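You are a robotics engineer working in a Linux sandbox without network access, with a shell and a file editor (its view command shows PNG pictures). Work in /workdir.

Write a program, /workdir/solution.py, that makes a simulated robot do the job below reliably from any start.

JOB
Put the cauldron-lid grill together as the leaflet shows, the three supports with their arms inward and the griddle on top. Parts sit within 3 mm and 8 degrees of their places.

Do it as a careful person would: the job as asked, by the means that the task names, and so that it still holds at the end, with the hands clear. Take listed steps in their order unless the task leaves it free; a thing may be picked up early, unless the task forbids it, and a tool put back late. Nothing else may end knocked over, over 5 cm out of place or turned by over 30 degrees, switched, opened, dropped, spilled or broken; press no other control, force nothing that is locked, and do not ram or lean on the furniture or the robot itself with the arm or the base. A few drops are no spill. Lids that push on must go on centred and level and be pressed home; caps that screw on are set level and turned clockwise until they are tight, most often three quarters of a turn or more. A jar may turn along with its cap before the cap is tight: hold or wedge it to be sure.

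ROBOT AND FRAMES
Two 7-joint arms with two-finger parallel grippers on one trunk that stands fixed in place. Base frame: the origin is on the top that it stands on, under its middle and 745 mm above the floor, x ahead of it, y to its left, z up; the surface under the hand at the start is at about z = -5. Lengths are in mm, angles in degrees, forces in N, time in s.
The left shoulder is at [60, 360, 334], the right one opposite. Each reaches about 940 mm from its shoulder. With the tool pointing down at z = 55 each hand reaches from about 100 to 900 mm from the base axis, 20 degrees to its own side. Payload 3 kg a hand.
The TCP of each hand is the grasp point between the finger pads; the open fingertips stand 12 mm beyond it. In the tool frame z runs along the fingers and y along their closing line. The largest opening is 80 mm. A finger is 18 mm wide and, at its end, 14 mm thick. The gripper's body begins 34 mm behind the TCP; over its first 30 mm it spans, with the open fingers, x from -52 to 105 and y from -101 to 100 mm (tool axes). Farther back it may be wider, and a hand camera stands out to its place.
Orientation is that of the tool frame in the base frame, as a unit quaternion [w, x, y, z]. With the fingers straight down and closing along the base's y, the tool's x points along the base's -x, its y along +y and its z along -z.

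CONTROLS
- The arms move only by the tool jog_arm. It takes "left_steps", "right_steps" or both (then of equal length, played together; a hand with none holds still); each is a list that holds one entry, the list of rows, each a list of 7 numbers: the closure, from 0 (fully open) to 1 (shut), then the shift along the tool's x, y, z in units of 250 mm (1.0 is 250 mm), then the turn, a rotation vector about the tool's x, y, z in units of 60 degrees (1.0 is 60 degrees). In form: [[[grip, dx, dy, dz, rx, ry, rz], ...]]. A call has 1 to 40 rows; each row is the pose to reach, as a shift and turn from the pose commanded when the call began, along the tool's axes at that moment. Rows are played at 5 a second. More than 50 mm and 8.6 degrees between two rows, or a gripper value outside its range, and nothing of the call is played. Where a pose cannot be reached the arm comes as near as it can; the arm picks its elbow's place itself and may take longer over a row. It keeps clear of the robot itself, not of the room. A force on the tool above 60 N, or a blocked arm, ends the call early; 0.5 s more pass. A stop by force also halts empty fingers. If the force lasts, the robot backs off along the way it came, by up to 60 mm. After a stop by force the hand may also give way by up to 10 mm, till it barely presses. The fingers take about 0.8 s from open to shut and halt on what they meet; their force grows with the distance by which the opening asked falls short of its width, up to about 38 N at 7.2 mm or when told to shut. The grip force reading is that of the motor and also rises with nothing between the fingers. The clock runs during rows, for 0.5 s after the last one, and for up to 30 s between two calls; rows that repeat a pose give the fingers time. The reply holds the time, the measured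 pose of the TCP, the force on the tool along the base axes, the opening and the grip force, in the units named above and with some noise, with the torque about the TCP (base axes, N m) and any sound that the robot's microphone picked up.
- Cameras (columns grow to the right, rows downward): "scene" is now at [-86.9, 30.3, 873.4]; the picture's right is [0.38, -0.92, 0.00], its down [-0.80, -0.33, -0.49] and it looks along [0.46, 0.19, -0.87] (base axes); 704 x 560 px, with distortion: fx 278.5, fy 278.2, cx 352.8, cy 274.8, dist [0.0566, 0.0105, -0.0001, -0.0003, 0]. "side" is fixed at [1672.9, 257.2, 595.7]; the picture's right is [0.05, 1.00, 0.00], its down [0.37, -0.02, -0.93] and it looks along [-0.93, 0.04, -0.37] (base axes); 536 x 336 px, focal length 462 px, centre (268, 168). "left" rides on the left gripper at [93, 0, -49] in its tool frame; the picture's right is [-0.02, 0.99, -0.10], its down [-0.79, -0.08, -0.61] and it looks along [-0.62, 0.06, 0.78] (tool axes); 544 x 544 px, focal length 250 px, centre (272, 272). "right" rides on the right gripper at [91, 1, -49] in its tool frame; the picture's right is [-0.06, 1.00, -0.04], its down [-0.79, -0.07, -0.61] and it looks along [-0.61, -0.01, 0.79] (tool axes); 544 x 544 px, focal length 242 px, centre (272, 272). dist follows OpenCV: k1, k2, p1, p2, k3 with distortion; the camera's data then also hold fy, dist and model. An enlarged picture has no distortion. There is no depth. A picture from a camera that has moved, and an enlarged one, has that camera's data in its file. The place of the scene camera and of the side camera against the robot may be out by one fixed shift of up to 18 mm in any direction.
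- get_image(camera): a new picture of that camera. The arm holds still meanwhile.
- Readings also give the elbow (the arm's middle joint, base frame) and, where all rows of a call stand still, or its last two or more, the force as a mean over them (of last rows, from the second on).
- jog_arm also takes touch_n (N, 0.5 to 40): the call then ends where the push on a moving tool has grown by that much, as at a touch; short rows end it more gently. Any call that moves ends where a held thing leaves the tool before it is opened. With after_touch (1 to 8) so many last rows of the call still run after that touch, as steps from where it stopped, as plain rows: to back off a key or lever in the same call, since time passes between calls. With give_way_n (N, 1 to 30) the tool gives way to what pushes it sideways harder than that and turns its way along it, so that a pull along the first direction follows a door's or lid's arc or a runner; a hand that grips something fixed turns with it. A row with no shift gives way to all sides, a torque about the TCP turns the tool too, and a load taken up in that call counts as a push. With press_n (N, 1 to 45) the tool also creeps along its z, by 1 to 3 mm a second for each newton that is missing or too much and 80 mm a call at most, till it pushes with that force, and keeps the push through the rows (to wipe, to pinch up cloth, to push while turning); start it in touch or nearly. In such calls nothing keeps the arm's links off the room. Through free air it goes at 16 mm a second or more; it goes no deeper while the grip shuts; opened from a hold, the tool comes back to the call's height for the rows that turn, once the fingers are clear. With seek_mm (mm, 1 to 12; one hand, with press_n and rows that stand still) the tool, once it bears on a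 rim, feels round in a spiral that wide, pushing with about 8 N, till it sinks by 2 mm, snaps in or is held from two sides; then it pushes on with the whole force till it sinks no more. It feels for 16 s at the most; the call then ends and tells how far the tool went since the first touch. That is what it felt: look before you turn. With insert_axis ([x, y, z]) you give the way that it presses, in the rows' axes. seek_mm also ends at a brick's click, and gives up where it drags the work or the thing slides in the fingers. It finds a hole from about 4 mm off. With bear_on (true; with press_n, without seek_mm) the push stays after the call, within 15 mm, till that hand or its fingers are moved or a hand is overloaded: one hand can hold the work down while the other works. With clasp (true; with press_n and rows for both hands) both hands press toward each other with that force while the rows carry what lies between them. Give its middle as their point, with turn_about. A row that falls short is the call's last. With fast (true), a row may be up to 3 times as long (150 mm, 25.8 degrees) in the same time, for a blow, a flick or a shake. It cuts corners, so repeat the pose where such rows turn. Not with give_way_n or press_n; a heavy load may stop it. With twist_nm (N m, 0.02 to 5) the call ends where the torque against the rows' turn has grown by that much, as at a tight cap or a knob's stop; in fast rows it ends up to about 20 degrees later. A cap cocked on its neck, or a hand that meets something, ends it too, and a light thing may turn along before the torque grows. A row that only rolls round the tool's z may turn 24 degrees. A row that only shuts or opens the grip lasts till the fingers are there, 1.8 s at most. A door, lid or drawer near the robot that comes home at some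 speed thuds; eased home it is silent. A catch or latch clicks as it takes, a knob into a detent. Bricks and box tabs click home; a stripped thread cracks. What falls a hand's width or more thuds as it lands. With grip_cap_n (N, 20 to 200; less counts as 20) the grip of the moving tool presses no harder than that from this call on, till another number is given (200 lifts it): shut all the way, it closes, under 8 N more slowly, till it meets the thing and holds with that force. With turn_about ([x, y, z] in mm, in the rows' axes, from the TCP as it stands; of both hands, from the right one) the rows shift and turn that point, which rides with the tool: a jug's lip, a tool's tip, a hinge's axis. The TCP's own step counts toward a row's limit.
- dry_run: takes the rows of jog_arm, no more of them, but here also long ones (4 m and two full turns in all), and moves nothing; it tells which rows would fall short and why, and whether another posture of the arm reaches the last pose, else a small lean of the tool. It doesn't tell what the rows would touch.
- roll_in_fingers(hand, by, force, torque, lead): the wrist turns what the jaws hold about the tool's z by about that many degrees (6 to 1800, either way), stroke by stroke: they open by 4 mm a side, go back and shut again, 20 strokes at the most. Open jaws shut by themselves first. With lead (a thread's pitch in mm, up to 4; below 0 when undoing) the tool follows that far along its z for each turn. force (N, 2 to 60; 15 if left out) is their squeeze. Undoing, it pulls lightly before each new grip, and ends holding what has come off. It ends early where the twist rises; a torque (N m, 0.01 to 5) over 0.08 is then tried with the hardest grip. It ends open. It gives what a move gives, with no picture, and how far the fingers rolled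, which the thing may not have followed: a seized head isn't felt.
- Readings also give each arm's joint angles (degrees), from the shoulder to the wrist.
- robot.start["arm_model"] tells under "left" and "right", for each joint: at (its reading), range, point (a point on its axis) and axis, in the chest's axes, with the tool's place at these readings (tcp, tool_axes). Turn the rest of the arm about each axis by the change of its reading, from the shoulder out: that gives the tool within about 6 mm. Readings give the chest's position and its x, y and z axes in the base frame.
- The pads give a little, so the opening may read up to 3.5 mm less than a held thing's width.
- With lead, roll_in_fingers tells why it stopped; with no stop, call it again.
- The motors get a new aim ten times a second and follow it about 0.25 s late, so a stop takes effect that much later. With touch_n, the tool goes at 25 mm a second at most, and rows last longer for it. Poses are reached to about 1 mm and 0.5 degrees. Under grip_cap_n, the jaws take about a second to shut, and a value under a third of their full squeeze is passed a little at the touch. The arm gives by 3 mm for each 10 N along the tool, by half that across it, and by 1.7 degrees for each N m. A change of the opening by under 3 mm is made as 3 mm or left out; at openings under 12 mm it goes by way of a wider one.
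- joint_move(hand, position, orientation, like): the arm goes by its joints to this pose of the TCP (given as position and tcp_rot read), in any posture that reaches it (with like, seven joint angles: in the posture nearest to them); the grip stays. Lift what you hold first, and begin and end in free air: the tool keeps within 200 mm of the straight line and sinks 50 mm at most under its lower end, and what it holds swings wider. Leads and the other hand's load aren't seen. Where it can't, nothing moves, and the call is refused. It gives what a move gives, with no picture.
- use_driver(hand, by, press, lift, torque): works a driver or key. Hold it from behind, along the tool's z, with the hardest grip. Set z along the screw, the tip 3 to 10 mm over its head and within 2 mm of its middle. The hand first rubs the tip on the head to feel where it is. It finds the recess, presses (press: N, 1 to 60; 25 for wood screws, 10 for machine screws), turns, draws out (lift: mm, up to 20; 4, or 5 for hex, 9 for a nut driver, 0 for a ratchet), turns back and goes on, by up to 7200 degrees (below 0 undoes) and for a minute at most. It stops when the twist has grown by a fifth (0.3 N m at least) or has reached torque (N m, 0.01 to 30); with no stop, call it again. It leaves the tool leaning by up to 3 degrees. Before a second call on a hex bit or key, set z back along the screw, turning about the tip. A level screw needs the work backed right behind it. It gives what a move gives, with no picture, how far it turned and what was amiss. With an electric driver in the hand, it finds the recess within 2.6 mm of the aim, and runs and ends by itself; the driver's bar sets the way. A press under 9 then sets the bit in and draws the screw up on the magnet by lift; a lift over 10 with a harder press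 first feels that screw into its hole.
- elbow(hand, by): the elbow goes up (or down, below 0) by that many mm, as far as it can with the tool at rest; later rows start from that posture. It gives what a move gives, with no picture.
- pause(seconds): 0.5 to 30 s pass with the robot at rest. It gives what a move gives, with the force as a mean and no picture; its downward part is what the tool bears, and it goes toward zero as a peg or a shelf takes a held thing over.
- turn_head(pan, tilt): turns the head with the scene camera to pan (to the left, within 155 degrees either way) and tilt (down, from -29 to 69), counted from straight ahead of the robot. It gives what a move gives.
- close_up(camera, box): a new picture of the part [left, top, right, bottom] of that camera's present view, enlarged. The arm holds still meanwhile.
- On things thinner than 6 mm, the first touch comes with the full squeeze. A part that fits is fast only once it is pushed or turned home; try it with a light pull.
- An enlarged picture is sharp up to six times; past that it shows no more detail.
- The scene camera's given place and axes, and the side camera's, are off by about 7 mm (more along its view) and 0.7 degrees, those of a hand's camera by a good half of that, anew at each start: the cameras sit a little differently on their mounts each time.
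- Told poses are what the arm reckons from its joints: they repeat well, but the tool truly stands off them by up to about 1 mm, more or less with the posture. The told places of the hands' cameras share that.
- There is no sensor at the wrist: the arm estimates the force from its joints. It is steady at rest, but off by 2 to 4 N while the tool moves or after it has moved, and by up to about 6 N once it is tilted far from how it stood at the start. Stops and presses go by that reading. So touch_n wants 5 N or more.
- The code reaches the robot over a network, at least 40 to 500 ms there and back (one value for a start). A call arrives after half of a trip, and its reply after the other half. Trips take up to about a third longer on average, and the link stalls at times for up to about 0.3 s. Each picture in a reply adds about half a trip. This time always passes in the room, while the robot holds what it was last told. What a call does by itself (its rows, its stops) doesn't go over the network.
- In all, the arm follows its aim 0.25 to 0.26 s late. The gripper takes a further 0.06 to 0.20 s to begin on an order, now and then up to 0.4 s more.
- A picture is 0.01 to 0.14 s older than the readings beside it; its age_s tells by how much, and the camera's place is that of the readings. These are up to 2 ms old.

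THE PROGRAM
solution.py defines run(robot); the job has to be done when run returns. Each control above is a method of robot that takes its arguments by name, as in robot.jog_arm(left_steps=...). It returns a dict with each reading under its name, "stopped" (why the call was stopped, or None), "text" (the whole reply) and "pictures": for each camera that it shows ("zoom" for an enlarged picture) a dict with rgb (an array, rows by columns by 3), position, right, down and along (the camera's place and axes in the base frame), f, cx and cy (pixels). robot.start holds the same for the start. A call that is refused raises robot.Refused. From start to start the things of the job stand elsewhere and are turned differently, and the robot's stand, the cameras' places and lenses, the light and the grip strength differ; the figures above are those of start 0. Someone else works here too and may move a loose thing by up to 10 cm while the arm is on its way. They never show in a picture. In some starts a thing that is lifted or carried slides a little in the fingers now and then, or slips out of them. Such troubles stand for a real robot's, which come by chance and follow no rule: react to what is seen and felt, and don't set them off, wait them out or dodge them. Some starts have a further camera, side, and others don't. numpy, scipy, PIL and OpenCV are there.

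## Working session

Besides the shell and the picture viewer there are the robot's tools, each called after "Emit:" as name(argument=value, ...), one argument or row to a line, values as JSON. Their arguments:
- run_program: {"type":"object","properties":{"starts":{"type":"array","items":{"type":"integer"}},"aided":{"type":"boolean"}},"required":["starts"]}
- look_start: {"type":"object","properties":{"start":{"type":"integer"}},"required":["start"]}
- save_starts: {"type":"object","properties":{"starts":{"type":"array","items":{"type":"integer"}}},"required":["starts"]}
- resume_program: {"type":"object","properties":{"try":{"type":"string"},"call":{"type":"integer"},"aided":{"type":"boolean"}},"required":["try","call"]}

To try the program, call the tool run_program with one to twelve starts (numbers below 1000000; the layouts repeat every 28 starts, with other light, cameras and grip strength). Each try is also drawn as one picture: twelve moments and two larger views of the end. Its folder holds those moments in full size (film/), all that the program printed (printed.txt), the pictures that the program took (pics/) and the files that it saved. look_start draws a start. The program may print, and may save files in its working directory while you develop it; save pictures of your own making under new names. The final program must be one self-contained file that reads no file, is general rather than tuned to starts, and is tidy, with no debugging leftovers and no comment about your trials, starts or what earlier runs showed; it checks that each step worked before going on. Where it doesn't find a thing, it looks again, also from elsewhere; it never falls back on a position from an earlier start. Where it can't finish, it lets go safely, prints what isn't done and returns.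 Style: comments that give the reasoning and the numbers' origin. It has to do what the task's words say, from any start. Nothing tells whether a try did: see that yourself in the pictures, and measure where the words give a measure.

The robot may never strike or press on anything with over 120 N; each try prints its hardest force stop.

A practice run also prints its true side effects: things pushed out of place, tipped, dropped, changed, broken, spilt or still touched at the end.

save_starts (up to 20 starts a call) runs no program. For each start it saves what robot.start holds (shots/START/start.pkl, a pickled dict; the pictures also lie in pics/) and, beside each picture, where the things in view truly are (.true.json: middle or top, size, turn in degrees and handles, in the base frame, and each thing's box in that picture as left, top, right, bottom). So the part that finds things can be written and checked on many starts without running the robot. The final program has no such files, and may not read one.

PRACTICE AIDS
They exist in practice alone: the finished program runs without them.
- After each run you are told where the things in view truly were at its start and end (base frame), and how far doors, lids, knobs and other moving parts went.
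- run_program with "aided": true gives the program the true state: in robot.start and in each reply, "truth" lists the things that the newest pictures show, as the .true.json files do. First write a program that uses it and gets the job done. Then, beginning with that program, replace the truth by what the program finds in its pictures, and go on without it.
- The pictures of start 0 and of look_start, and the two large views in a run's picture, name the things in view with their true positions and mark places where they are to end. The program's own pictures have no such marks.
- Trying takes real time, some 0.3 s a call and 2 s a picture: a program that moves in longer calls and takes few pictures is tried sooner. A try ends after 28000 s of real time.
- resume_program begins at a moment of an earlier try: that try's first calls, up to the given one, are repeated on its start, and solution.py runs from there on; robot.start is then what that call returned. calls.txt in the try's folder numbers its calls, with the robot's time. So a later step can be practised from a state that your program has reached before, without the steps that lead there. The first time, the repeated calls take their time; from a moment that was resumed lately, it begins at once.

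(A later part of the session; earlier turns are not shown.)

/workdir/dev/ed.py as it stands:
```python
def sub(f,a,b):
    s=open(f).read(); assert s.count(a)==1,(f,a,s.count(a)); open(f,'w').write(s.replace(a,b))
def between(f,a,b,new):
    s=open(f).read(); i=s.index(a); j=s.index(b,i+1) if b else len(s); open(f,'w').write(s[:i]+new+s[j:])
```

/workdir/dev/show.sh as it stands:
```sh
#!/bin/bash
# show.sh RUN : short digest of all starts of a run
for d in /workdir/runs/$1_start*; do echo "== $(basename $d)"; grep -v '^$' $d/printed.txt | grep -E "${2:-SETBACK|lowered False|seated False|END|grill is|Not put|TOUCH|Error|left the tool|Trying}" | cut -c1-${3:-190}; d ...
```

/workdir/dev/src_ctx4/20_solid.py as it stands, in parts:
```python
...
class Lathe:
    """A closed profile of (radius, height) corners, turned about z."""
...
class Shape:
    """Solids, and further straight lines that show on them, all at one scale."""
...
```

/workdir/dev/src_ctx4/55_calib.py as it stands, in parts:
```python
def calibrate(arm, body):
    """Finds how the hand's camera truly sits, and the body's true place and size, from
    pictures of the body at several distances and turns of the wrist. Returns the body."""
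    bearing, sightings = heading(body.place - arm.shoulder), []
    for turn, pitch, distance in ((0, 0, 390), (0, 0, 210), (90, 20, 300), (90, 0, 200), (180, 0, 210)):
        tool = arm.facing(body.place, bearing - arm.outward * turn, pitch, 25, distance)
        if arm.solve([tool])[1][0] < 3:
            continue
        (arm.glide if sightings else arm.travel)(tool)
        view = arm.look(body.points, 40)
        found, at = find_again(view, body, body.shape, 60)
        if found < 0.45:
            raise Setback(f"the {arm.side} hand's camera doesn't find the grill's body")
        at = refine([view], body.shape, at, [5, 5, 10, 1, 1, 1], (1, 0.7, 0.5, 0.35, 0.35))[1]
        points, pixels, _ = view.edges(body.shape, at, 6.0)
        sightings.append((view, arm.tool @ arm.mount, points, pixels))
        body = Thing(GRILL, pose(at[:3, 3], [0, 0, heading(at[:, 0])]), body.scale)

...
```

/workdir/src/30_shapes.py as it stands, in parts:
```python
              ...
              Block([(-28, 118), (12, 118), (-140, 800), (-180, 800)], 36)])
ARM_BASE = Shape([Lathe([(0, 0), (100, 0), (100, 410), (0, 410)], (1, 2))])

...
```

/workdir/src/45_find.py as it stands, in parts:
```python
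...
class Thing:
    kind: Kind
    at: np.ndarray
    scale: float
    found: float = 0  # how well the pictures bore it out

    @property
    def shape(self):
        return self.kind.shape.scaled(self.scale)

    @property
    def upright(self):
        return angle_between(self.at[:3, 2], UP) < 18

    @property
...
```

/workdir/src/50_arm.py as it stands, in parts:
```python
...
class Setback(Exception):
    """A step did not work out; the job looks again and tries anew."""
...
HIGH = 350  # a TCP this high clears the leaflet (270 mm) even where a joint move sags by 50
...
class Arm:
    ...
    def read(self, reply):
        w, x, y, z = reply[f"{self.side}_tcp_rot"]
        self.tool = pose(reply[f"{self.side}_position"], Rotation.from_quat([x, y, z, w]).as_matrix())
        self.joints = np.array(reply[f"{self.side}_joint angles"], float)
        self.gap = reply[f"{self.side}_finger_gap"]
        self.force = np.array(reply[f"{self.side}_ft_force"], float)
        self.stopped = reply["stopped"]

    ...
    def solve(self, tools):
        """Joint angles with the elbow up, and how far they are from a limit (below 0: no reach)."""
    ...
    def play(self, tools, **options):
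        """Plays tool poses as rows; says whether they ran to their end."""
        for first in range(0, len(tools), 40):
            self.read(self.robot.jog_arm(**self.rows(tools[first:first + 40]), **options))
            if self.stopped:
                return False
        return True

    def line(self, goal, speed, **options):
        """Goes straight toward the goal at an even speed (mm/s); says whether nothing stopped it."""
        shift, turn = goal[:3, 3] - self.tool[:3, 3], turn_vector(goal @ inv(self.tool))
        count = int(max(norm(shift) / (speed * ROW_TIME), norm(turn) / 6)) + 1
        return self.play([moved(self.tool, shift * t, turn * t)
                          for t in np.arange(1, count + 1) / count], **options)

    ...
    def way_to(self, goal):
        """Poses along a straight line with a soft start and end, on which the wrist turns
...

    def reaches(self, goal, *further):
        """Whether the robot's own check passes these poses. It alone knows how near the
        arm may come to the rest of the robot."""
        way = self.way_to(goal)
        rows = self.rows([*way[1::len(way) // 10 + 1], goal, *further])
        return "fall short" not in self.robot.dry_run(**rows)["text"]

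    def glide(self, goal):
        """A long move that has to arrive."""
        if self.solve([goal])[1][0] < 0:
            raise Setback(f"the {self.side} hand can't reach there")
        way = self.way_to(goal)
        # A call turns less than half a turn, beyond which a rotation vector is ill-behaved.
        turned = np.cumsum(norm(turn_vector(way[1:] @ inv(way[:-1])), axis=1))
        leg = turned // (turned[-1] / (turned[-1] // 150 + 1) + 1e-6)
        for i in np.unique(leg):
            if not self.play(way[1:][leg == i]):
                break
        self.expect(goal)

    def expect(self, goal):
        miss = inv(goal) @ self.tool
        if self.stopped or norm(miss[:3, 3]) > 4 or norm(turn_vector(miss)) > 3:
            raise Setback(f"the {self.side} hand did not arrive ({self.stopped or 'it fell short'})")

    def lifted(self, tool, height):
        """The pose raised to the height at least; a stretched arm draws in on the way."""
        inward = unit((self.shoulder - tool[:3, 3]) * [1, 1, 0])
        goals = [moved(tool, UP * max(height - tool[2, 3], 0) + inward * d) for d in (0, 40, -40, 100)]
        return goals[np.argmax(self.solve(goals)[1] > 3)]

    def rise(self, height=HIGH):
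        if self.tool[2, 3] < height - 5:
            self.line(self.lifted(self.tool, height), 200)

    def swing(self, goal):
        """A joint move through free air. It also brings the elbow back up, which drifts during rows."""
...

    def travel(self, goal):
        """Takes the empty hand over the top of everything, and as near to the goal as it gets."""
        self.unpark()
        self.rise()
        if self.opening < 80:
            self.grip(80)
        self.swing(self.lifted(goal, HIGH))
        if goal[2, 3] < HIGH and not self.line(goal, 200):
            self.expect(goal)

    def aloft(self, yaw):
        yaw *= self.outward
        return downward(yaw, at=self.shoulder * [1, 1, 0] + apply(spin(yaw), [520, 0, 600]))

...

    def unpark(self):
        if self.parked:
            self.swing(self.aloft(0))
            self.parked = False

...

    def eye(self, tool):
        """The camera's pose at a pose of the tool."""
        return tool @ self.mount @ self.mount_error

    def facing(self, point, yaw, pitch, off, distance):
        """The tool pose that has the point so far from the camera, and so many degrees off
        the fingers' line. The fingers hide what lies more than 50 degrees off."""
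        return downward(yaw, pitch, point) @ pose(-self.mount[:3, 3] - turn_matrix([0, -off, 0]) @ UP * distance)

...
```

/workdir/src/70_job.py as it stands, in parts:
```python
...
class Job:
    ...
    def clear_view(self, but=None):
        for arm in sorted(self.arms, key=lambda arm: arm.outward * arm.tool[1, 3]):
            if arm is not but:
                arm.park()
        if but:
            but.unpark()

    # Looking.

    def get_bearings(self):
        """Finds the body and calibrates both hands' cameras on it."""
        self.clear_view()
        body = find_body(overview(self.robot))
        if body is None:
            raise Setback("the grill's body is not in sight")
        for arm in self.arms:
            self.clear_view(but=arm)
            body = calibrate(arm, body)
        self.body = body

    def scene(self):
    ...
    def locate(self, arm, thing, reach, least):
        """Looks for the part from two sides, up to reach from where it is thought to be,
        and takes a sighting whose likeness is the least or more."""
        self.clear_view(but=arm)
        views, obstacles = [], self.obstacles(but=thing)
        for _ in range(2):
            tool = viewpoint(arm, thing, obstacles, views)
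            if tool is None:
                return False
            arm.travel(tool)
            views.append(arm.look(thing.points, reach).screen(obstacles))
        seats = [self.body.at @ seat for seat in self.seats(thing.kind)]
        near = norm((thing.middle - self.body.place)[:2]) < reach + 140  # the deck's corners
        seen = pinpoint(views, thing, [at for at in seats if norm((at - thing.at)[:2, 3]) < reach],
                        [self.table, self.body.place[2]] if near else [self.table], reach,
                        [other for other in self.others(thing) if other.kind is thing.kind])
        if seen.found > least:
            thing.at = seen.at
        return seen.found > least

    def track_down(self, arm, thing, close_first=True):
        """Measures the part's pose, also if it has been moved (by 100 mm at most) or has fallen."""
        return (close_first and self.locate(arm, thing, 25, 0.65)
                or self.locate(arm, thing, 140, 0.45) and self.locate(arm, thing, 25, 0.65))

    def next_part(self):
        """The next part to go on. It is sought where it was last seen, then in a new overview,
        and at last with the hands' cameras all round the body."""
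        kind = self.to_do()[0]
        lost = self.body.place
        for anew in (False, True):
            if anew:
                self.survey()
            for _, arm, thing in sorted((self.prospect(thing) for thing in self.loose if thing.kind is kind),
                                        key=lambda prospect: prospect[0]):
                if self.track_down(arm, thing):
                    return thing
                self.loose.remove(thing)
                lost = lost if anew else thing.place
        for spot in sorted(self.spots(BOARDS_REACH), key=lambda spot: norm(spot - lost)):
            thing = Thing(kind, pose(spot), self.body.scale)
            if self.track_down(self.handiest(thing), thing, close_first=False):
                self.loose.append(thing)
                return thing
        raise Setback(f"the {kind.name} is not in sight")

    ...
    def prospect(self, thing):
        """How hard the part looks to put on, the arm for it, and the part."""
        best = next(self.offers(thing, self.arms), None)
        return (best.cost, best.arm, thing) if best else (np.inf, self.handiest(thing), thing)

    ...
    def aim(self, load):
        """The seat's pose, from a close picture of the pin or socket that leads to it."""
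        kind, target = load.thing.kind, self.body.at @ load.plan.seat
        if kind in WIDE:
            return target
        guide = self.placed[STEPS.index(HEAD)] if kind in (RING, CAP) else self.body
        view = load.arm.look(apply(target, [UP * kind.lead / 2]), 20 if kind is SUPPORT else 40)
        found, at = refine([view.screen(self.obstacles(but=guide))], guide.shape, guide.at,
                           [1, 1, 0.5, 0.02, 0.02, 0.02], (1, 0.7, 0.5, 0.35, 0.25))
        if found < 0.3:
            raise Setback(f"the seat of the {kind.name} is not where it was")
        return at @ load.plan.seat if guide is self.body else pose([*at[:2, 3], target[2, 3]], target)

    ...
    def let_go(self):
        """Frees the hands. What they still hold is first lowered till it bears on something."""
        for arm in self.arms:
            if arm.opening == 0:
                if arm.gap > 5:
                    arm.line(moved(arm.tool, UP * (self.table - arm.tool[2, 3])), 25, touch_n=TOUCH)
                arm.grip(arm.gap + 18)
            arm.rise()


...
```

View /tmp/m.png

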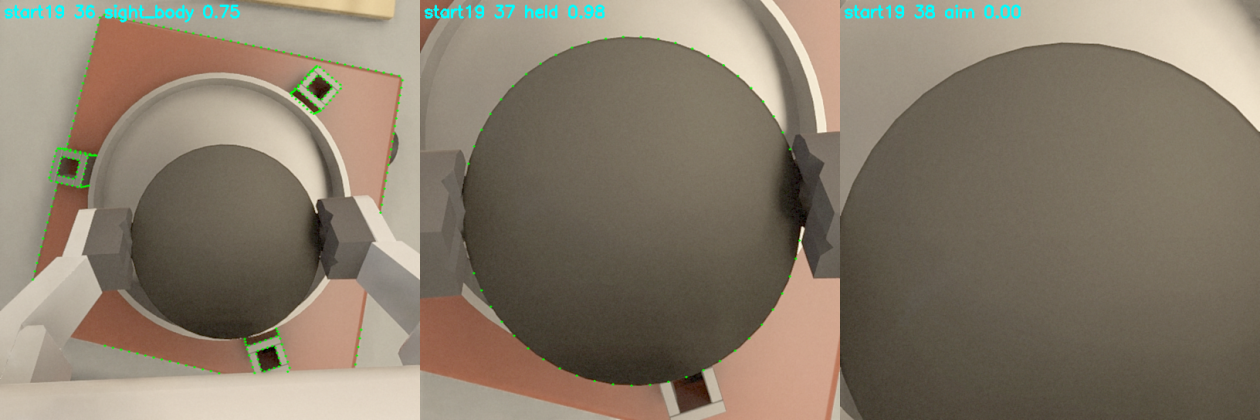

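```bash
cd /workdir && cat > /tmp/e.py <<'EOF'
exec(open('/workdir/dev/ed.py').read())
f='src/70_job.py'
sub(f,'''        if found < 0.3:
            raise Setback(f"the seat of the {kind.name} is not where it was")
''','''        if found < 0.3:  # if the hand leans far, the part hides it, and the body's pose has to do
            return target
''')
sub(f,'''        if but:
            but.unpark()
''','''        if but:
            but.stand_by()
''')
sub(f,'''        self.clear_view(but=arm)
        views, obstacles = [], self.obstacles(but=thing)
        for _ in range(2):
''','''        views, obstacles = [], self.obstacles(but=thing)
        for _ in range(2):
            self.clear_view(but=arm)
''')
sub(f,'''            if arm.opening == 0:
                if arm.gap > 5:
''','''            if arm.opening == 0:
                arm.settle()
                if arm.gap > 5:
''')
sub(f,'''                                        key=lambda prospect: prospect[0]):
                if self.track_down(arm, thing):
''','''                                        key=lambda prospect: (prospect[2].tries, prospect[0])):
                thing.tries += 1
                if self.track_down(arm, thing):
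''')
sub('src/45_find.py','''    found: float = 0  # how well the pictures bore it out
''','''    found: float = 0  # how well the pictures bore it out
    tries: int = 0
''')
f='src/50_arm.py'
between(f,'    def reaches(','    def glide(','''    def reaches(self, goal, *further):
        """Whether the robot's own check passes the way over the top to the goal, and on to the
        further poses. It alone knows how near the arm may come to the rest of the robot."""
        way = self.way_to(self.lifted(goal, HIGH))
        rows = self.rows([*way[1:-1:len(way) // 10 + 1], way[-1], goal, *further])
        return "fall short" not in self.robot.dry_run(**rows)["text"]

''')
between(f,'    def travel(','    def aloft(','''    def travel(self, goal):
        """Takes the empty hand over the top of everything, and as near to the goal as it gets."""
        self.stand_by()
        (self.glide if self.reaches(goal) else self.swing)(self.lifted(goal, HIGH))
        if goal[2, 3] < HIGH and not self.line(goal, 200):
            self.expect(goal)

''')
between(f,'    def unpark(','    def eye(','''    def stand_by(self):
        """Brings the empty hand over the top of everything, open and with its elbow up."""
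        if self.parked:
            self.swing(self.aloft(0))
            self.parked = False
        self.rise()
        if self.opening < 80:
            self.grip(80)
        if abs(self.joints[2]) > 30:
            self.swing(self.aloft(0))

    def grip(self, opening):
        self.opening = float(np.clip(opening, 0, 80))
        self.play([self.tool])

    def settle(self):
        """Gives fingers that have lost their hold the time to shut."""
        self.read(self.robot.pause(seconds=1))

''')
f='src/55_calib.py'
sub(f,'''        tool = arm.facing(body.place, bearing - arm.outward * turn, pitch, 25, distance)
        if arm.solve([tool])[1][0] < 3:
            continue
        (arm.glide if sightings else arm.travel)(tool)
''','''        arm.stand_by()
        tools = [arm.facing(body.place, bearing - arm.outward * turn * share, pitch, 25, distance)
                 for share in (1, -1, 0.7, -0.7, 1.3)]
        tool = next((tool for tool, margin in zip(tools, arm.solve(tools)[1]) if margin > 3 and arm.reaches(tool)), None)
        if tool is None:
            continue
        arm.travel(tool)
''')
sub('src/30_shapes.py','''ARM_BASE = Shape([Lathe([(0, 0), (100, 0), (100, 410), (0, 410)], (1, 2))])''',
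'''ARM_BASE = Shape([Lathe([(0, 0), (100, 0), (70, 140), (70, 230), (100, 280), (100, 410), (0, 410)], range(1, 6))])''')
EOF
python3 /tmp/e.py; dev/build.sh dev
```

```text
(no output)
```

Emit:
run_program(
  starts=[47,53,54,27,36,25,26,19],
  aided=true,
)

```text
start 47: the program ran to its end; ended at 877 s after 560 calls; force stops 0; side effects: none; picture: runs/023_start47/film.png
truly, at the start (base frame, mm): grill body middle [489.0, 94.0, 35.0], turned 10.0 degrees; drip pan middle [277.0, -12.0, 12.0], turned 166.0 degrees; burner head middle [686.0, 57.0, 25.0], turned -119.0 degrees; flame ring middle [784.0, 77.0, 7.0], turned -91.0 degrees; burner cap middle [888.0, 125.0, 3.0], turned -169.0 degrees; lid support middle [159.0, 105.0, 50.0], turned 106.0 degrees; lid support middle [212.0, 120.0, 50.0], turned 106.0 degrees; lid support middle [266.0, 136.0, 50.0], turned 106.0 degrees; cauldron lid griddle middle [788.0, 289.0, 26.0], turned 143.0 degrees; grill leaflet middle [645.0, 447.0, 116.0], turned 14.0 degrees; burner parts board middle [743.0, 174.0, -5.0], turned 14.0 degrees; grill parts board middle [237.0, 34.0, 4.0], turned 16.0 degrees
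truly, at the end (base frame, mm): grill body middle [489.0, 94.0, 35.0], turned 10.0 degrees; drip pan middle [490.0, 98.0, 52.0], turned 160.0 degrees; burner head middle [489.0, 98.0, 83.0], turned -113.0 degrees; flame ring middle [490.0, 98.0, 94.0], turned -111.0 degrees; burner cap middle [489.0, 99.0, 108.0], turned -131.0 degrees; lid support middle [558.0, 72.0, 91.0], turned -20.0 degrees; lid support middle [477.0, 171.0, 90.0], turned 100.0 degrees; lid support middle [432.0, 50.0, 91.0], turned -140.0 degrees; cauldron lid griddle middle [488.0, 97.0, 157.0], turned 123.0 degrees

start 53: the program ran to its end; ended at 1004 s after 645 calls; force stops 0; side effects: none; picture: runs/023_start53/film.png
truly, at the start (base frame, mm): grill body middle [367.0, 218.0, 40.0], turned 31.0 degrees; drip pan middle [211.0, 66.0, 18.0], turned -87.0 degrees; burner head middle [579.0, 245.0, 33.0], turned 56.0 degrees; flame ring middle [532.0, 308.0, 15.0], turned -178.0 degrees; burner cap middle [717.0, 315.0, 12.0], turned 148.0 degrees; lid support middle [47.0, 145.0, 55.0], turned 127.0 degrees; lid support middle [89.0, 177.0, 55.0], turned 127.0 degrees; lid support middle [132.0, 209.0, 54.0], turned 127.0 degrees; cauldron lid griddle middle [572.0, 470.0, 34.0], turned -19.0 degrees; grill leaflet middle [401.0, 619.0, 130.0], turned 34.0 degrees; burner parts board middle [576.0, 384.0, 3.0], turned 41.0 degrees
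truly, at the end (base frame, mm): grill body middle [367.0, 218.0, 40.0], turned 31.0 degrees; drip pan middle [365.0, 222.0, 57.0], turned -103.0 degrees; burner head middle [366.0, 222.0, 86.0], turned 72.0 degrees; flame ring middle [366.0, 222.0, 97.0], turned -158.0 degrees; burner cap middle [366.0, 221.0, 110.0], turned 153.0 degrees; lid support middle [331.0, 159.0, 94.0], turned -119.0 degrees; lid support middle [329.0, 283.0, 94.0], turned 121.0 degrees; lid support middle [436.0, 223.0, 94.0], turned 1.0 degrees; cauldron lid griddle middle [365.0, 222.0, 157.0], turned -63.0 degrees

start 54: the program ran to its end; ended at 671 s after 327 calls; force stops 0; side effects: none; picture: runs/023_start54/film.png
truly, at the start (base frame, mm): grill body middle [321.0, -301.0, 43.0], turned -36.0 degrees; drip pan middle [128.0, -107.0, 20.0], turned 25.0 degrees; burner head middle [503.0, -319.0, 35.0], turned -162.0 degrees; flame ring middle [640.0, -483.0, 16.0], turned 64.0 degrees; burner cap middle [577.0, -441.0, 17.0], turned -169.0 degrees; lid support middle [198.0, 68.0, 58.0], turned 52.0 degrees; lid support middle [241.0, 34.0, 58.0], turned 52.0 degrees; lid support middle [284.0, 0.0, 58.0], turned 52.0 degrees; cauldron lid griddle middle [696.0, -294.0, 36.0], turned -132.0 degrees; grill leaflet middle [765.0, -115.0, 128.0], turned -38.0 degrees; burner parts board middle [625.0, -359.0, 5.0], turned -38.0 degrees
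truly, at the end (base frame, mm): grill body middle [321.0, -301.0, 43.0], turned -36.0 degrees; drip pan middle [128.0, -107.0, 20.0], turned 25.0 degrees; burner head middle [503.0, -319.0, 35.0], turned -162.0 degrees; flame ring middle [640.0, -483.0, 16.0], turned 64.0 degrees; burner cap middle [577.0, -441.0, 17.0], turned -169.0 degrees; lid support middle [198.0, 68.0, 58.0], turned 52.0 degrees; lid support middle [241.0, 34.0, 58.0], turned 52.0 degrees; lid support middle [284.0, 0.0, 58.0], turned 52.0 degrees; cauldron lid griddle middle [696.0, -294.0, 36.0], turned -132.0 degrees

start 27: the program ran to its end; ended at 985 s after 561 calls; force stops 0; side effects: none; picture: runs/023_start27/film.png
truly, at the start (base frame, mm): grill body middle [480.0, 162.0, 38.0], turned 26.0 degrees; drip pan middle [301.0, 3.0, 15.0], turned -4.0 degrees; burner head middle [690.0, 244.0, 30.0], turned -164.0 degrees; flame ring middle [755.0, 270.0, 10.0], turned 119.0 degrees; burner cap middle [825.0, 308.0, 11.0], turned -165.0 degrees; lid support middle [158.0, 118.0, 54.0], turned 112.0 degrees; lid support middle [212.0, 139.0, 54.0], turned 112.0 degrees; lid support middle [265.0, 161.0, 54.0], turned 112.0 degrees; cauldron lid griddle middle [648.0, 386.0, 31.0], turned 162.0 degrees; grill leaflet middle [506.0, 569.0, 116.0], turned 30.0 degrees; burner parts board middle [697.0, 355.0, -2.0], turned 33.0 degrees
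truly, at the end (base frame, mm): grill body middle [480.0, 162.0, 38.0], turned 26.0 degrees; drip pan middle [478.0, 167.0, 57.0], turned -7.0 degrees; burner head middle [479.0, 166.0, 88.0], turned 176.0 degrees; flame ring middle [478.0, 166.0, 100.0], turned 99.0 degrees; burner cap middle [479.0, 166.0, 114.0], turned 175.0 degrees; lid support middle [435.0, 102.0, 96.0], turned -124.0 degrees; lid support middle [555.0, 160.0, 96.0], turned -5.0 degrees; lid support middle [446.0, 235.0, 96.0], turned 116.0 degrees; cauldron lid griddle middle [479.0, 165.0, 164.0], turned 128.0 degrees

start 36: the program ran to its end; ended at 897 s after 568 calls; force stops 0; side effects: none; picture: runs/023_start36/film.png
truly, at the start (base frame, mm): grill body middle [411.0, 109.0, 37.0], turned 119.0 degrees; drip pan middle [166.0, 3.0, 16.0], turned -144.0 degrees; burner head middle [559.0, 244.0, 30.0], turned 119.0 degrees; flame ring middle [466.0, 365.0, 12.0], turned -117.0 degrees; burner cap middle [656.0, 272.0, 12.0], turned -16.0 degrees; lid support middle [67.0, 135.0, 52.0], turned 121.0 degrees; lid support middle [113.0, 163.0, 52.0], turned 121.0 degrees; lid support middle [158.0, 190.0, 52.0], turned 121.0 degrees; cauldron lid griddle middle [618.0, 469.0, 31.0], turned -29.0 degrees; grill leaflet middle [373.0, 596.0, 124.0], turned 32.0 degrees; burner parts board middle [584.0, 353.0, 1.0], turned 32.0 degrees
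truly, at the end (base frame, mm): grill body middle [411.0, 109.0, 37.0], turned 119.0 degrees; drip pan middle [407.0, 107.0, 54.0], turned -160.0 degrees; burner head middle [407.0, 106.0, 83.0], turned 118.0 degrees; flame ring middle [408.0, 106.0, 94.0], turned -149.0 degrees; burner cap middle [407.0, 106.0, 107.0], turned -48.0 degrees; lid support middle [467.0, 70.0, 90.0], turned -31.0 degrees; lid support middle [409.0, 177.0, 90.0], turned 89.0 degrees; lid support middle [345.0, 73.0, 91.0], turned -151.0 degrees; cauldron lid griddle middle [407.0, 105.0, 153.0], turned -76.0 degrees

start 25: the program ran to its end; ended at 934 s after 574 calls; force stops 0; side effects: none; picture: runs/023_start25/film.png
truly, at the start (base frame, mm): grill body middle [367.0, 218.0, 40.0], turned 31.0 degrees; drip pan middle [211.0, 66.0, 18.0], turned -87.0 degrees; burner head middle [579.0, 245.0, 33.0], turned 56.0 degrees; flame ring middle [532.0, 308.0, 15.0], turned -178.0 degrees; burner cap middle [717.0, 315.0, 12.0], turned 148.0 degrees; lid support middle [47.0, 145.0, 54.0], turned 127.0 degrees; lid support middle [89.0, 177.0, 54.0], turned 127.0 degrees; lid support middle [132.0, 209.0, 54.0], turned 127.0 degrees; cauldron lid griddle middle [572.0, 470.0, 34.0], turned -19.0 degrees; grill leaflet middle [401.0, 619.0, 130.0], turned 34.0 degrees; burner parts board middle [576.0, 384.0, 3.0], turned 41.0 degrees
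truly, at the end (base frame, mm): grill body middle [367.0, 218.0, 40.0], turned 31.0 degrees; drip pan middle [366.0, 222.0, 57.0], turned -102.0 degrees; burner head middle [366.0, 221.0, 86.0], turned 72.0 degrees; flame ring middle [365.0, 222.0, 97.0], turned -162.0 degrees; burner cap middle [366.0, 222.0, 110.0], turned 12.0 degrees; lid support middle [329.0, 282.0, 94.0], turned 121.0 degrees; lid support middle [331.0, 159.0, 94.0], turned -119.0 degrees; lid support middle [437.0, 223.0, 94.0], turned 1.0 degrees; cauldron lid griddle middle [366.0, 221.0, 157.0], turned -107.0 degrees

start 26: the program ran to its end; ended at 468 s after 236 calls; force stops 0; side effects: none; picture: runs/023_start26/film.png
truly, at the start (base frame, mm): grill body middle [321.0, -301.0, 43.0], turned -36.0 degrees; drip pan middle [128.0, -107.0, 20.0], turned 25.0 degrees; burner head middle [503.0, -319.0, 35.0], turned -162.0 degrees; flame ring middle [640.0, -483.0, 16.0], turned 64.0 degrees; burner cap middle [577.0, -441.0, 17.0], turned -169.0 degrees; lid support middle [198.0, 68.0, 58.0], turned 52.0 degrees; lid support middle [241.0, 34.0, 58.0], turned 52.0 degrees; lid support middle [284.0, 0.0, 58.0], turned 52.0 degrees; cauldron lid griddle middle [696.0, -294.0, 36.0], turned -132.0 degrees; grill leaflet middle [765.0, -115.0, 128.0], turned -38.0 degrees; burner parts board middle [625.0, -359.0, 5.0], turned -38.0 degrees
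truly, at the end (base frame, mm): grill body middle [321.0, -301.0, 43.0], turned -36.0 degrees; drip pan middle [128.0, -107.0, 20.0], turned 25.0 degrees; burner head middle [503.0, -319.0, 35.0], turned -162.0 degrees; flame ring middle [640.0, -483.0, 16.0], turned 64.0 degrees; burner cap middle [577.0, -441.0, 17.0], turned -169.0 degrees; lid support middle [198.0, 68.0, 58.0], turned 52.0 degrees; lid support middle [241.0, 34.0, 58.0], turned 52.0 degrees; lid support middle [284.0, 0.0, 58.0], turned 52.0 degrees; cauldron lid griddle middle [696.0, -294.0, 36.0], turned -132.0 degrees

start 19: the program ran to its end; ended at 959 s after 566 calls; force stops 0; side effects: none; picture: runs/023_start19/film.png
truly, at the start (base frame, mm): grill body middle [489.0, 94.0, 35.0], turned 10.0 degrees; drip pan middle [277.0, -12.0, 12.0], turned 166.0 degrees; burner head middle [686.0, 57.0, 25.0], turned -119.0 degrees; flame ring middle [784.0, 77.0, 7.0], turned -91.0 degrees; burner cap middle [889.0, 125.0, 3.0], turned -169.0 degrees; lid support middle [159.0, 105.0, 50.0], turned 106.0 degrees; lid support middle [212.0, 120.0, 50.0], turned 106.0 degrees; lid support middle [266.0, 136.0, 50.0], turned 106.0 degrees; cauldron lid griddle middle [788.0, 289.0, 26.0], turned 143.0 degrees; grill leaflet middle [645.0, 447.0, 116.0], turned 14.0 degrees
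truly, at the end (base frame, mm): grill body middle [489.0, 94.0, 35.0], turned 10.0 degrees; drip pan middle [489.0, 98.0, 52.0], turned 161.0 degrees; burner head middle [489.0, 97.0, 83.0], turned -108.0 degrees; flame ring middle [489.0, 98.0, 94.0], turned -105.0 degrees; burner cap middle [489.0, 97.0, 108.0], turned -138.0 degrees; lid support middle [558.0, 72.0, 91.0], turned -21.0 degrees; lid support middle [476.0, 171.0, 91.0], turned 99.0 degrees; lid support middle [432.0, 51.0, 90.0], turned -140.0 degrees; cauldron lid griddle middle [489.0, 98.0, 157.0], turned 120.0 degrees
```

```bash
cd /workdir; dev/show.sh 023 "SETBACK|lowered False|seated False|END|Not put|TOUCH|Error" 170; grep -v '^$' runs/023_start26/printed.txt | head -24 | cut -c1-150
```

```text
== 023_start19
[1051] END cpu 120
== 023_start25
[ 979]     l n3 ->[366.3 221.  173.4] err [-0.7 -0.   2.1] rot 0.1 gap 26.7 F [ 2. -0. -3.] T stopped in row 3 (left hand): TOUCH 
[ 981]     l n1 ->[366.3 221.  173.4] err [ 0.7 -0.   1.7] rot 0.2 gap 26.7 F [ 2.  1. -1.] T stopped in row 1 (left hand): TOUCH 
[1005] END cpu 112
== 023_start26
[  62] SETBACK the left hand did not arrive (it fell short)
[ 117] SETBACK the left hand did not arrive (it fell short)
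[ 182] SETBACK the left hand did not arrive (it fell short)
[ 331] SETBACK the pictures of the grill's body don't agree
[ 372] SETBACK the left hand did not arrive (it fell short)
[ 487] SETBACK the pictures of the grill's body don't agree
Not put on: drip pan, burner head, flame ring, burner cap, lid support, lid support, lid support, griddle.
[ 492] END cpu 76
== 023_start27
[1062] END cpu 128
== 023_start36
[ 537]     l n7 ->[407.9 106.3 100.6] err [-0.  -0.4  0.4] rot 0.3 gap 48.6 F [ 1.  1. -0.] T stopped in row 7 (left hand): TOUCH 
[1016] END cpu 138
== 023_start47
[1015] END cpu 129
== 023_start53
[  90] SETBACK the right hand did not arrive (it fell short)
[ 597] SETBACK the left hand did not arrive (stopped in row 5 (left hand): the held thing left the tool; the commanded pose is now the measured one)
[ 597] SETBACK the burner cap is not in the fingers
[1035]     l n3 ->[366.7 221.2 175.8] err [0.1 0.1 1.4] rot 0.3 gap 26.2 F [ 0.  0. -2.] T stopped in row 3 (left hand): TOUCH 
[1054] END cpu 136
== 023_start54
[ 129] SETBACK the pictures of the grill's body don't agree
[ 278] SETBACK the pictures of the grill's body don't agree
[ 319] SETBACK the left hand did not arrive (it fell short)
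[ 440] SETBACK the pictures of the grill's body don't agree
[ 555] SETBACK the pictures of the grill's body don't agree
[ 665] SETBACK the pictures of the grill's body don't agree
Not put on: drip pan, burner head, flame ring, burner cap, lid support, lid support, lid support, griddle.
[ 670] END cpu 101
[   1]     l n2 ->[568.4 -26.6 350. ] err [-0.2  0.6  1.3] rot 0.0 gap 80.0 F [ 1. -1.  0.]   
[   1] STEP drip pan
[   2]     l n3 ->[568.2 -26.  450. ] err [ 0.8 -0.7 -1.2] rot 0.2 gap 80.0 F [-2. -1. -1.]   
[   7]     r n3 ->[ 417.  -480.3  450. ] err [-0.1 -0.2 -0.2] rot 0.0 gap 80.0 F [ 0.  0. -1.]   
[  35]     l n27 ->[ 292.9 -240.7  350. ] err [ 1.7 -0.3 -1.2] rot 0.5 gap 80.0 F [ 1.  0. -0.]   
[  36]     l n1 ->[ 292.9 -240.7  347.6] err [ 0.7 -0.2  0.1] rot 0.4 gap 80.0 F [ 1.  0. -0.]   
[  36]     travel left [ 36.  20.  38.  94. -13.  70.   8.]
[  49]     l n29 ->[ 312.2 -303.3  350. ] err [ 0.7  2.3 -1.5] rot 0.2 gap 80.0 F [ 1. -2.  0.]   
[  50]     l n5 ->[ 312.2 -303.3  184.1] err [-0.2 -0.1 -0.5] rot 0.2 gap 80.0 F [-1. -1.  0.]   
[  50]     travel left [ 46.  41.  30.  86. -23.  59.  13.]
[  55]     l n5 ->[ 311.8 -303.1  350. ] err [-0.  -1.9 -0.6] rot 0.1 gap 80.0 F [-1.  0. -1.]   
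[  58]    dry run fails left [ 273.58 -305.7   266.5 ] [-170.53  -32.82  -30.07]
[  62]     l n27 ->[ 358.8 -286.1  350. ] err [ 2.7  0.1 -5. ] rot 0.4 gap 80.0 F [ 1. -1.  0.]   
[  62] SETBACK the left hand did not arrive (it fell short)
Trying again: the left hand did not arrive (it fell short).
[  62] STEP drip pan
[  63]     l n3 ->[ 361.5 -286.   450. ] err [ 0.4 -0.5 -0.9] rot 0.3 gap 80.0 F [ 0.  0. -1.]   
[  94]     l n27 ->[ 292.9 -240.7  350. ] err [-0.1  0.3  0.4] rot 0.4 gap 80.0 F [-1.  0.  1.]   
[  95]     l n1 ->[ 292.9 -240.7  347.6] err [0.2 0.4 0.6] rot 0.4 gap 80.0 F [-0. -1.  1.]   
[  95]     travel left [ 26.  23.  51.  94. -19.  71.  12.]
[ 104]     l n29 ->[ 312.4 -303.1  350. ] err [-1.6  0.  -2.4] rot 0.4 gap 80.0 F [ 0. -0. -0.]   
[ 106]     l n5 ->[ 312.4 -303.1  184.3] err [-0.1  0.4  0.5] rot 0.4 gap 80.0 F [-1. -0.  1.]   
[ 106]     travel left [ 46.  41.  30.  86. -23.  59.  13.]
[ 110]     l n5 ->[ 312.2 -302.7  350. ] err [0.7 0.9 0.4] rot 0.1 gap 80.0 F [-0.  0. -1.]   
```

```bash
cd /workdir && grep -v '^$' runs/023_start54/printed.txt | sed -n 5,36p | cut -c1-150; grep -h calibrated runs/023_start*/printed.txt | cut -c1-170
```

```text
[   7]     r n3 ->[ 394.6 -490.9  450. ] err [-0.6 -0.5 -0.4] rot 0.0 gap 80.1 F [ 0. -0. -1.]   
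[  44]     l n27 ->[ 289.2 -236.9  350. ] err [-0.7 -0.2  2. ] rot 0.4 gap 80.1 F [-2. -1.  3.]   
[  45]     l n1 ->[ 289.2 -236.9  346.2] err [-0.5 -0.3  0.6] rot 0.1 gap 80.1 F [-2. -0.  2.]   
[  45]     travel left [ 32.  20.  42.  96. -14.  70.   9.]
[  56]     l n28 ->[ 319.5 -297.7  350. ] err [ 1.8 -2.8 -1.1] rot 0.4 gap 80.1 F [-3. -1.  0.]   
[  57]     l n5 ->[ 319.5 -297.7  183.9] err [-1.  -0.7  0.3] rot 0.2 gap 80.1 F [-2. -1.  2.]   
[  57]     travel left [ 41.  43.  36.  86. -27.  60.  15.]
[  64]     l n5 ->[ 318.7 -298.2  350. ] err [ 1.4  1.1 -0.4] rot 0.4 gap 80.1 F [-1. -1.  1.]   
[  67]    dry run fails left [ 283.72 -310.04  268.29] [-170.83  -31.82  -30.12]
[  71]     l n27 ->[ 356.4 -284.4  350. ] err [-0.3  0.4  3.5] rot 0.4 gap 80.1 F [-1. -0.  1.]   
[  72]     l n3 ->[ 356.4 -284.4  268.3] err [ 0.2  0.3 -0.6] rot 0.2 gap 80.1 F [-3. -0.  1.]   
[  72]     travel left [39. 37. 29. 80.  3. 68. 83.]
[  77]     l n3 ->[ 356.6 -283.9  350. ] err [-0.2 -0.2 -0.1] rot 0.2 gap 80.1 F [-2.  0.  0.]   
[  80]     l n20 ->[ 337.8 -291.5  349.9] err [0.3 0.4 0.4] rot 0.4 gap 80.1 F [-2. -0. -1.]   
[  83]     l n21 ->[ 317.8 -299.5  350. ] err [-0.2 -0.2 -0.1] rot 0.3 gap 80.1 F [-1. -0.  0.]   
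[  85]     l n5 ->[ 317.8 -299.5  176.2] err [-0.2 -1.1 -0. ] rot 0.4 gap 80.1 F [-2. -1.  1.]   
[  85]     travel left [ 33.  49.  47.  85. -38.  63. -71.]
[  89]     l n5 ->[ 317.4 -300.3  350. ] err [-0.6  1.1  0.3] rot 0.2 gap 80.1 F [-0. -2.  2.]   
[  96]     l n28 ->[451.6  32.4 475.1] err [ 0.5 -0.8  0.6] rot 0.1 gap 80.1 F [-0. -1.  3.]   
[ 100]     l n28 ->[ 323.7 -295.8  350. ] err [ 0.1 -0.3  1. ] rot 0.1 gap 80.1 F [-1.  0.  2.]   
[ 101]     l n5 ->[ 323.7 -295.8  186.9] err [ 0.8 -0.5  0.1] rot 0.1 gap 80.1 F [-2. -3.  2.]   
[ 101]     travel left [  45.   41.   30.   86.  -22.   59. -169.]
[ 103] calibrated left [2.14 0.28 3.42] [-0.07 -0.09  0.01] body [ 321.95 -297.52   49.76] [  0.02   0.02 -36.24] 0.9987
[ 106]     l n7 ->[ 324.7 -295.8  450. ] err [-0.5  0.6  0.7] rot 0.2 gap 80.1 F [-3. -1.  1.]   
[ 117]     r n16 ->[ 245.7 -319.3  353. ] err [-1.2  0.4  1.4] rot 0.2 gap 80.1 F [-0.  0.  0.]   
[ 117]     travel right [ -3. -77.  11. 167.  11.  90. -14.]
[ 124]     r n21 ->[ 312.6 -260.4  350. ] err [ 0.9 -0.2 -0.1] rot 0.3 gap 80.1 F [-0. -0.  1.]   
[ 125]     r n2 ->[ 312.6 -260.4  273.7] err [-0.4  0.1  0.5] rot 0.4 gap 80.1 F [-2. -0. -0.]   
[ 125]     travel right [ 21. -46.  13. 168. -11.  64. -68.]
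[ 129]     r n2 ->[ 312.4 -260.3  350. ] err [ 0.3 -0.4  0.3] rot 0.2 gap 80.1 F [-0.  0. -0.]   
[ 129] SETBACK the pictures of the grill's body don't agree
Trying again: the pictures of the grill's body don't agree.
[  84] calibrated left [-0.09  5.07 -2.7 ] [ 0.01  0.51 -0.52] body [489.1   97.31  41.66] [-0.14 -0.1   9.9 ] 1.0119
[ 147] calibrated right [-3.61 -1.37 -0.97] [-0.19 -0.04  0.41] body [488.36  97.95  41.12] [-0.05  0.03  9.48] 1.0102
[  84] calibrated left [-1.73  3.18 -2.82] [0.2  0.05 0.22] body [365.35 221.4   45.45] [-0.13 -0.05 30.91] 0.9714
[ 160] calibrated right [-1.15  3.11 -1.75] [-0.26  0.09 -0.36] body [365.05 221.51  46.46] [-0.18 -0.01 30.8 ] 0.9721
[ 301] calibrated left [6.32 4.52 4.82] [ 0.06 -0.22 -0.03] body [ 323.58 -298.29   49.25] [ -0.17  -0.08 -36.04] 0.9999
[ 460] calibrated left [6.38 4.87 5.06] [ 0.12 -0.27  0.11] body [ 323.56 -298.25   49.3 ] [ -0.11  -0.1  -36.2 ] 0.9986
[  84] calibrated left [-0.73 -2.35 -1.19] [-0.04 -0.07  0.42] body [478.18 165.56  45.05] [-0.    0.01 25.47] 1.0490
[ 156] calibrated right [-1.5   0.52 -7.66] [ 0.14  0.12 -0.22] body [478.52 165.69  44.41] [ 0.    0.   25.62] 1.0468
[  81] calibrated left [-2.41  0.24  5.23] [-0.02 -0.2   0.61] body [407.12 106.66  43.36] [ -0.15   0.08 118.15] 0.9571
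[ 137] calibrated right [-0.16 -2.78 -5.93] [ 0.11  0.53 -0.25] body [406.69 106.72  44.05] [ -0.06   0.08 118.94] 0.9572
[  79] calibrated left [ 0.74 -1.24  1.91] [-0.28 -0.06  0.17] body [489.2   98.14  41.07] [-0.04 -0.04  9.62] 1.0116
[ 147] calibrated right [-0.72  3.29  8.33] [ 0.16 -0.03  0.86] body [489.02  98.47  39.24] [0.03 0.06 8.86] 1.0124
[  76] calibrated left [ 2.86  1.63 -1.39] [-0.11  0.38  0.22] body [365.34 221.85  45.74] [ 0.04 -0.05 30.45] 0.9706
[ 163] calibrated left [ 2.94  1.8  -1.96] [-0.16  0.36  0.23] body [365.51 221.71  46.22] [ 0.03 -0.03 30.45] 0.9713
[ 254] calibrated right [4.02 1.02 2.63] [-0.28  0.07 -0.19] body [365.64 222.04  46.67] [-0.02 -0.06 30.6 ] 0.9697
[ 103] calibrated left [2.14 0.28 3.42] [-0.07 -0.09  0.01] body [ 321.95 -297.52   49.76] [  0.02   0.02 -36.24] 0.9987
[ 243] calibrated left [ 2.33 -0.4   3.18] [-0.24 -0.15  0.14] body [ 321.76 -297.62   49.42] [ -0.03   0.05 -36.37] 1.0001
[ 413] calibrated left [ 1.98 -0.78  4.76] [-0.11 -0.   -0.13] body [ 322.06 -297.54   47.9 ] [  0.01   0.05 -36.08] 0.9992
[ 532] calibrated left [ 1.75 -0.1   3.59] [-0.13  0.02 -0.19] body [ 321.92 -297.35   49.24] [  0.01   0.03 -36.02] 0.9988
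[ 639] calibrated left [ 2.07 -0.08  3.75] [-0.09 -0.1   0.03] body [ 321.96 -297.43   48.95] [  0.03   0.02 -36.24] 1.0000
```

```bash
cd /workdir && for s in 25 53; do grep -v '^$' runs/023_start$s/printed.txt | awk '/STEP lid support/{f=1} f' | grep -E "travel|plan|dry|STEP" | cut -c1-110; done; grep -v '^$' runs/023_start25/printed.txt | tail -22 | cut -c1-150
```

```text
[ 595] STEP lid support
[ 613]     travel right [ 26.   5.  61. 137.  -7.  41. -57.]
[ 617]    dry run fails right [-60.31 145.32 283.09] [  0. 180.   0.]
[ 618]    dry run fails right [ -5.77 132.92 239.27] [173.87  46.59  -0.  ]
[ 626]     travel right [  48.    7.   25.  124.   11.   54. -114.]
[ 633]    dry run fails right [ 39.23 150.68  74.39] [-160.01   79.08    3.52]
[ 633]  plan lid support right cost 44.9 width 11.7 pitch 10 yaw 127 seat [ 0.   85.55 -0.  ] [-0. -0. 90.]
[ 637]     travel right [ 55.   7.  39. 128. -11.  54. -27.]
[ 695]     travel right [ 40.  28.  32.  98. -17.  59.  19.]
[ 705]     travel right [ 37.  37.  28.  87.  -4.  59. -88.]
[ 710] STEP lid support
[ 712]    dry run fails right [204.34 222.88 179.9 ] [-179.01    0.     18.82]
[ 715]     travel right [ 38.  16.  36. 127.   4.  37. -81.]
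[ 724]     travel right [ 28. -13.  58. 134.  14.  54.  17.]
[ 732]  plan lid support right cost 69.2 width 11.7 pitch -20 yaw 128 seat [ 74.09 -42.77   0.  ] [  0.   0. -
[ 739]     travel right [ 48.  10.  34. 130.  24.  28. -67.]
[ 797]     travel right [ 69.  23.  -5. 106. -12.  47.  72.]
[ 803]     travel right [ 51.  26.   4.  96.  -2.  58. -35.]
[ 807] STEP lid support
[ 811]     travel right [ 62.   5.  23. 134.  -3.  42. -33.]
[ 817]     travel right [  59.   13.   11.  115.   11.   57. -116.]
[ 821]  plan lid support right cost 24.6 width 11.7 pitch -10 yaw 127 seat [-74.09 -42.77   0.  ] [   0.    0.
[ 825]     travel right [ 64.   4.  22. 133.  13.  33. -51.]
[ 882]     travel right [  50.   33.   16.   88.   -8.   73. -173.]
[ 889]     travel right [  44.   15.    8.  117.   12.   52. -106.]
[ 893] STEP griddle
[ 905]     travel left [-14.   5.   0. 142.  -0.  33. -14.]
[ 913]     travel left [ -10.   17.   -6.  125.    3.   38. -137.]
[ 919]  plan griddle left cost 22.9 width 27.2 pitch -20 yaw -105 seat [-0.    0.   85.06] [  -0.    0. -120.]
[ 923]     travel left [  12.  -22.   10.  146.    6.   76. -176.]
[ 928]     travel left [ -10.   12.   -7.  123.   22.   58. -136.]
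[ 988]     travel left [   9.  -11.   10.  140.    7.   62. -166.]
[ 993]     travel left [-13. -47.  16. 153.  12.  73. -96.]
[ 673] STEP lid support
[ 694]     travel right [ 18.   4.  69. 139.  -6.  40. -58.]
[ 699]    dry run fails right [  1.26 135.94 198.11] [-46.59 173.87   0.  ]
[ 699]    dry run fails right [-59.32 158.52 280.03] [  0. 180.   0.]
[ 707]     travel right [  48.    5.   25.  126.   12.   53. -116.]
[ 712]    dry run fails right [ 39.36 152.02  74.44] [-160.05   79.14    3.22]
[ 713]    dry run fails right [ 39.67 151.61  74.37] [-155.41   76.79   16.75]
[ 714]  plan lid support right cost 64.0 width 11.6 pitch 28 yaw -52 seat [-73.9  -42.67   0.  ] [  -0.    0. 
[ 722]     travel right [ 37.  -3.  56. 144.  59.  22.  94.]
[ 771]     travel right [ 63.   5.   1. 128.   0.  48.   3.]
[ 777]     travel right [  52.   13.    0.  119.   16.   51. -109.]
[ 783] STEP lid support
[ 788]     travel right [ 60.   7.  17. 138.  18.  34. -87.]
[ 790]    dry run fails right [ 13.3  150.29 177.03] [-43.57 162.61   4.58]
[ 791]    dry run fails right [ -5.82 139.25 280.03] [-46.59 173.87   0.  ]
[ 794]     travel right [ 62.   4.  26. 136.  -3.  41.  -0.]
[ 799]  plan lid support right cost 60.0 width 11.6 pitch -10 yaw 127 seat [ 0.   85.34  0.  ] [-0.  0. 90.]
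[ 802]     travel right [ 63.   5.  23. 133.  12.  33. -50.]
[ 855]     travel right [ 60.  27.   7.  95.  -4.  58. -53.]
[ 862]     travel right [  51.   44.   24.   70.  -17.   69. -165.]
[ 867] STEP lid support
[ 868]    dry run fails right [206.14 211.91 176.73] [-179.01    0.     18.82]
[ 873]     travel right [ 51.  13.  23. 129.  11.  36. -85.]
[ 879]     travel right [ 52.  -7.  36. 134.   6.  52.  25.]
[ 886]  plan lid support right cost 69.2 width 11.6 pitch -20 yaw 127 seat [ 73.9  -42.67  -0.  ] [  0.   0. -
[ 892]     travel right [ 56.   9.  26. 130.  27.  28. -69.]
[ 943]     travel right [ 76.  25. -13. 104.  -7.  47.  69.]
[ 949]     travel right [ 57.  25.  -3.  98.   2.  57. -36.]
[ 954] STEP griddle
[ 965]     travel left [-22.   5.   9. 142.  -2.  33. -12.]
[ 973]     travel left [ -18.   16.    2.  125.   -1.   39. -136.]
[ 980]  plan griddle left cost 22.7 width 27.2 pitch -20 yaw -150 seat [-0.    0.   84.85] [  0.  -0. -75.]
[ 983]     travel left [   4.  -23.   18.  146.    9.   76. -178.]
[ 988]     travel left [ -12.   16.   -2.  115.    6.   68. -168.]
[1041]     travel left [   5.  -12.   12.  140.    7.   62. -167.]
[1046]     travel left [-16. -49.  18. 154.  14.  74. -98.]
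[ 973]     l n1 ->[366.3 221.  188.1] err [0.6 0.1 0.2] rot 0.1 gap 26.7 F [ 1. -1. -5.] T  
[ 974]     l n1 ->[366.3 221.  186.1] err [0.2 0.1 0.5] rot 0.1 gap 26.7 F [ 2. -2. -5.] T  
[ 975]     l n5 ->[366.3 221.  180.1] err [-0.1  0.2 -0.6] rot 0.4 gap 26.7 F [ 2. -1. -4.] T  
[ 979]     l n3 ->[366.3 221.  173.4] err [-0.7 -0.   2.1] rot 0.1 gap 26.7 F [ 2. -0. -3.] T stopped in row 3 (left hand): TOUCH 
[ 981]     l n1 ->[366.3 221.  173.4] err [ 0.7 -0.   1.7] rot 0.2 gap 26.7 F [ 2.  1. -1.] T stopped in row 1 (left hand): TOUCH 
[ 981]   lowered True [0.7 0.1 1.2]
[ 983]     l n1 ->[367.  221.  175.1] err [-1.1  0.1  0. ] rot 0.0 gap 44.7 F [2. 1. 2.]   
[ 984]     l n4 ->[380.6 217.6 217.5] err [0. 0. 0.] rot 0.0 gap 44.7 F [ 1. -2. -1.]   
[ 985]     l n4 ->[380.6 217.6 350. ] err [-0.2  0.5 -0.1] rot 0.3 gap 44.7 F [ 2. -4.  1.]   
[ 986]     l n1 ->[380.4 218.1 349.9] err [-0.1  0.  -0.2] rot 0.1 gap 79.6 F [ 2. -4.  1.]   
[ 987]     l n4 ->[451.2 216.6 350. ] err [0.2 0.1 0.8] rot 0.3 gap 79.6 F [ 2. -2. -0.]   
[ 988]     l n3 ->[451.2 216.6 260. ] err [-0.  -0.6 -1.1] rot 0.5 gap 79.6 F [ 2. -2.  0.]   
[ 988]     travel left [   9.  -11.   10.  140.    7.   62. -166.]
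[ 990]     l n3 ->[451.  216.1 350. ] err [ 0.5 -0.1  1.5] rot 0.2 gap 79.6 F [ 1. -1. -2.]   
[ 993]     l n21 ->[370.9 327.8 364.2] err [ 0.4 -0.6 -0.5] rot 0.4 gap 79.6 F [ 1. -1. -0.]   
[ 993]     travel left [-13. -47.  16. 153.  12.  73. -96.]
[ 994]   find griddle [78, 79] [0.86, 0.94] 0.90 [366.7 220.7 130.9] tilt 0; off [ 1. -0. -1.]
[ 998]   polished 0.90 -> 0.93 [366.8 220.4 130.4] tilt 0 off [ 1. -1. -2.]
[ 998]  seated True [ 0.7 -1.5  0.3] tilt 0.4 yaw 0
[1001]     l n3 ->[371.1 327.2 450. ] err [-0.4 -0.5  0.1] rot 0.2 gap 79.6 F [ 0.  0. -1.]   
The grill is together.
[1005] END cpu 112
```

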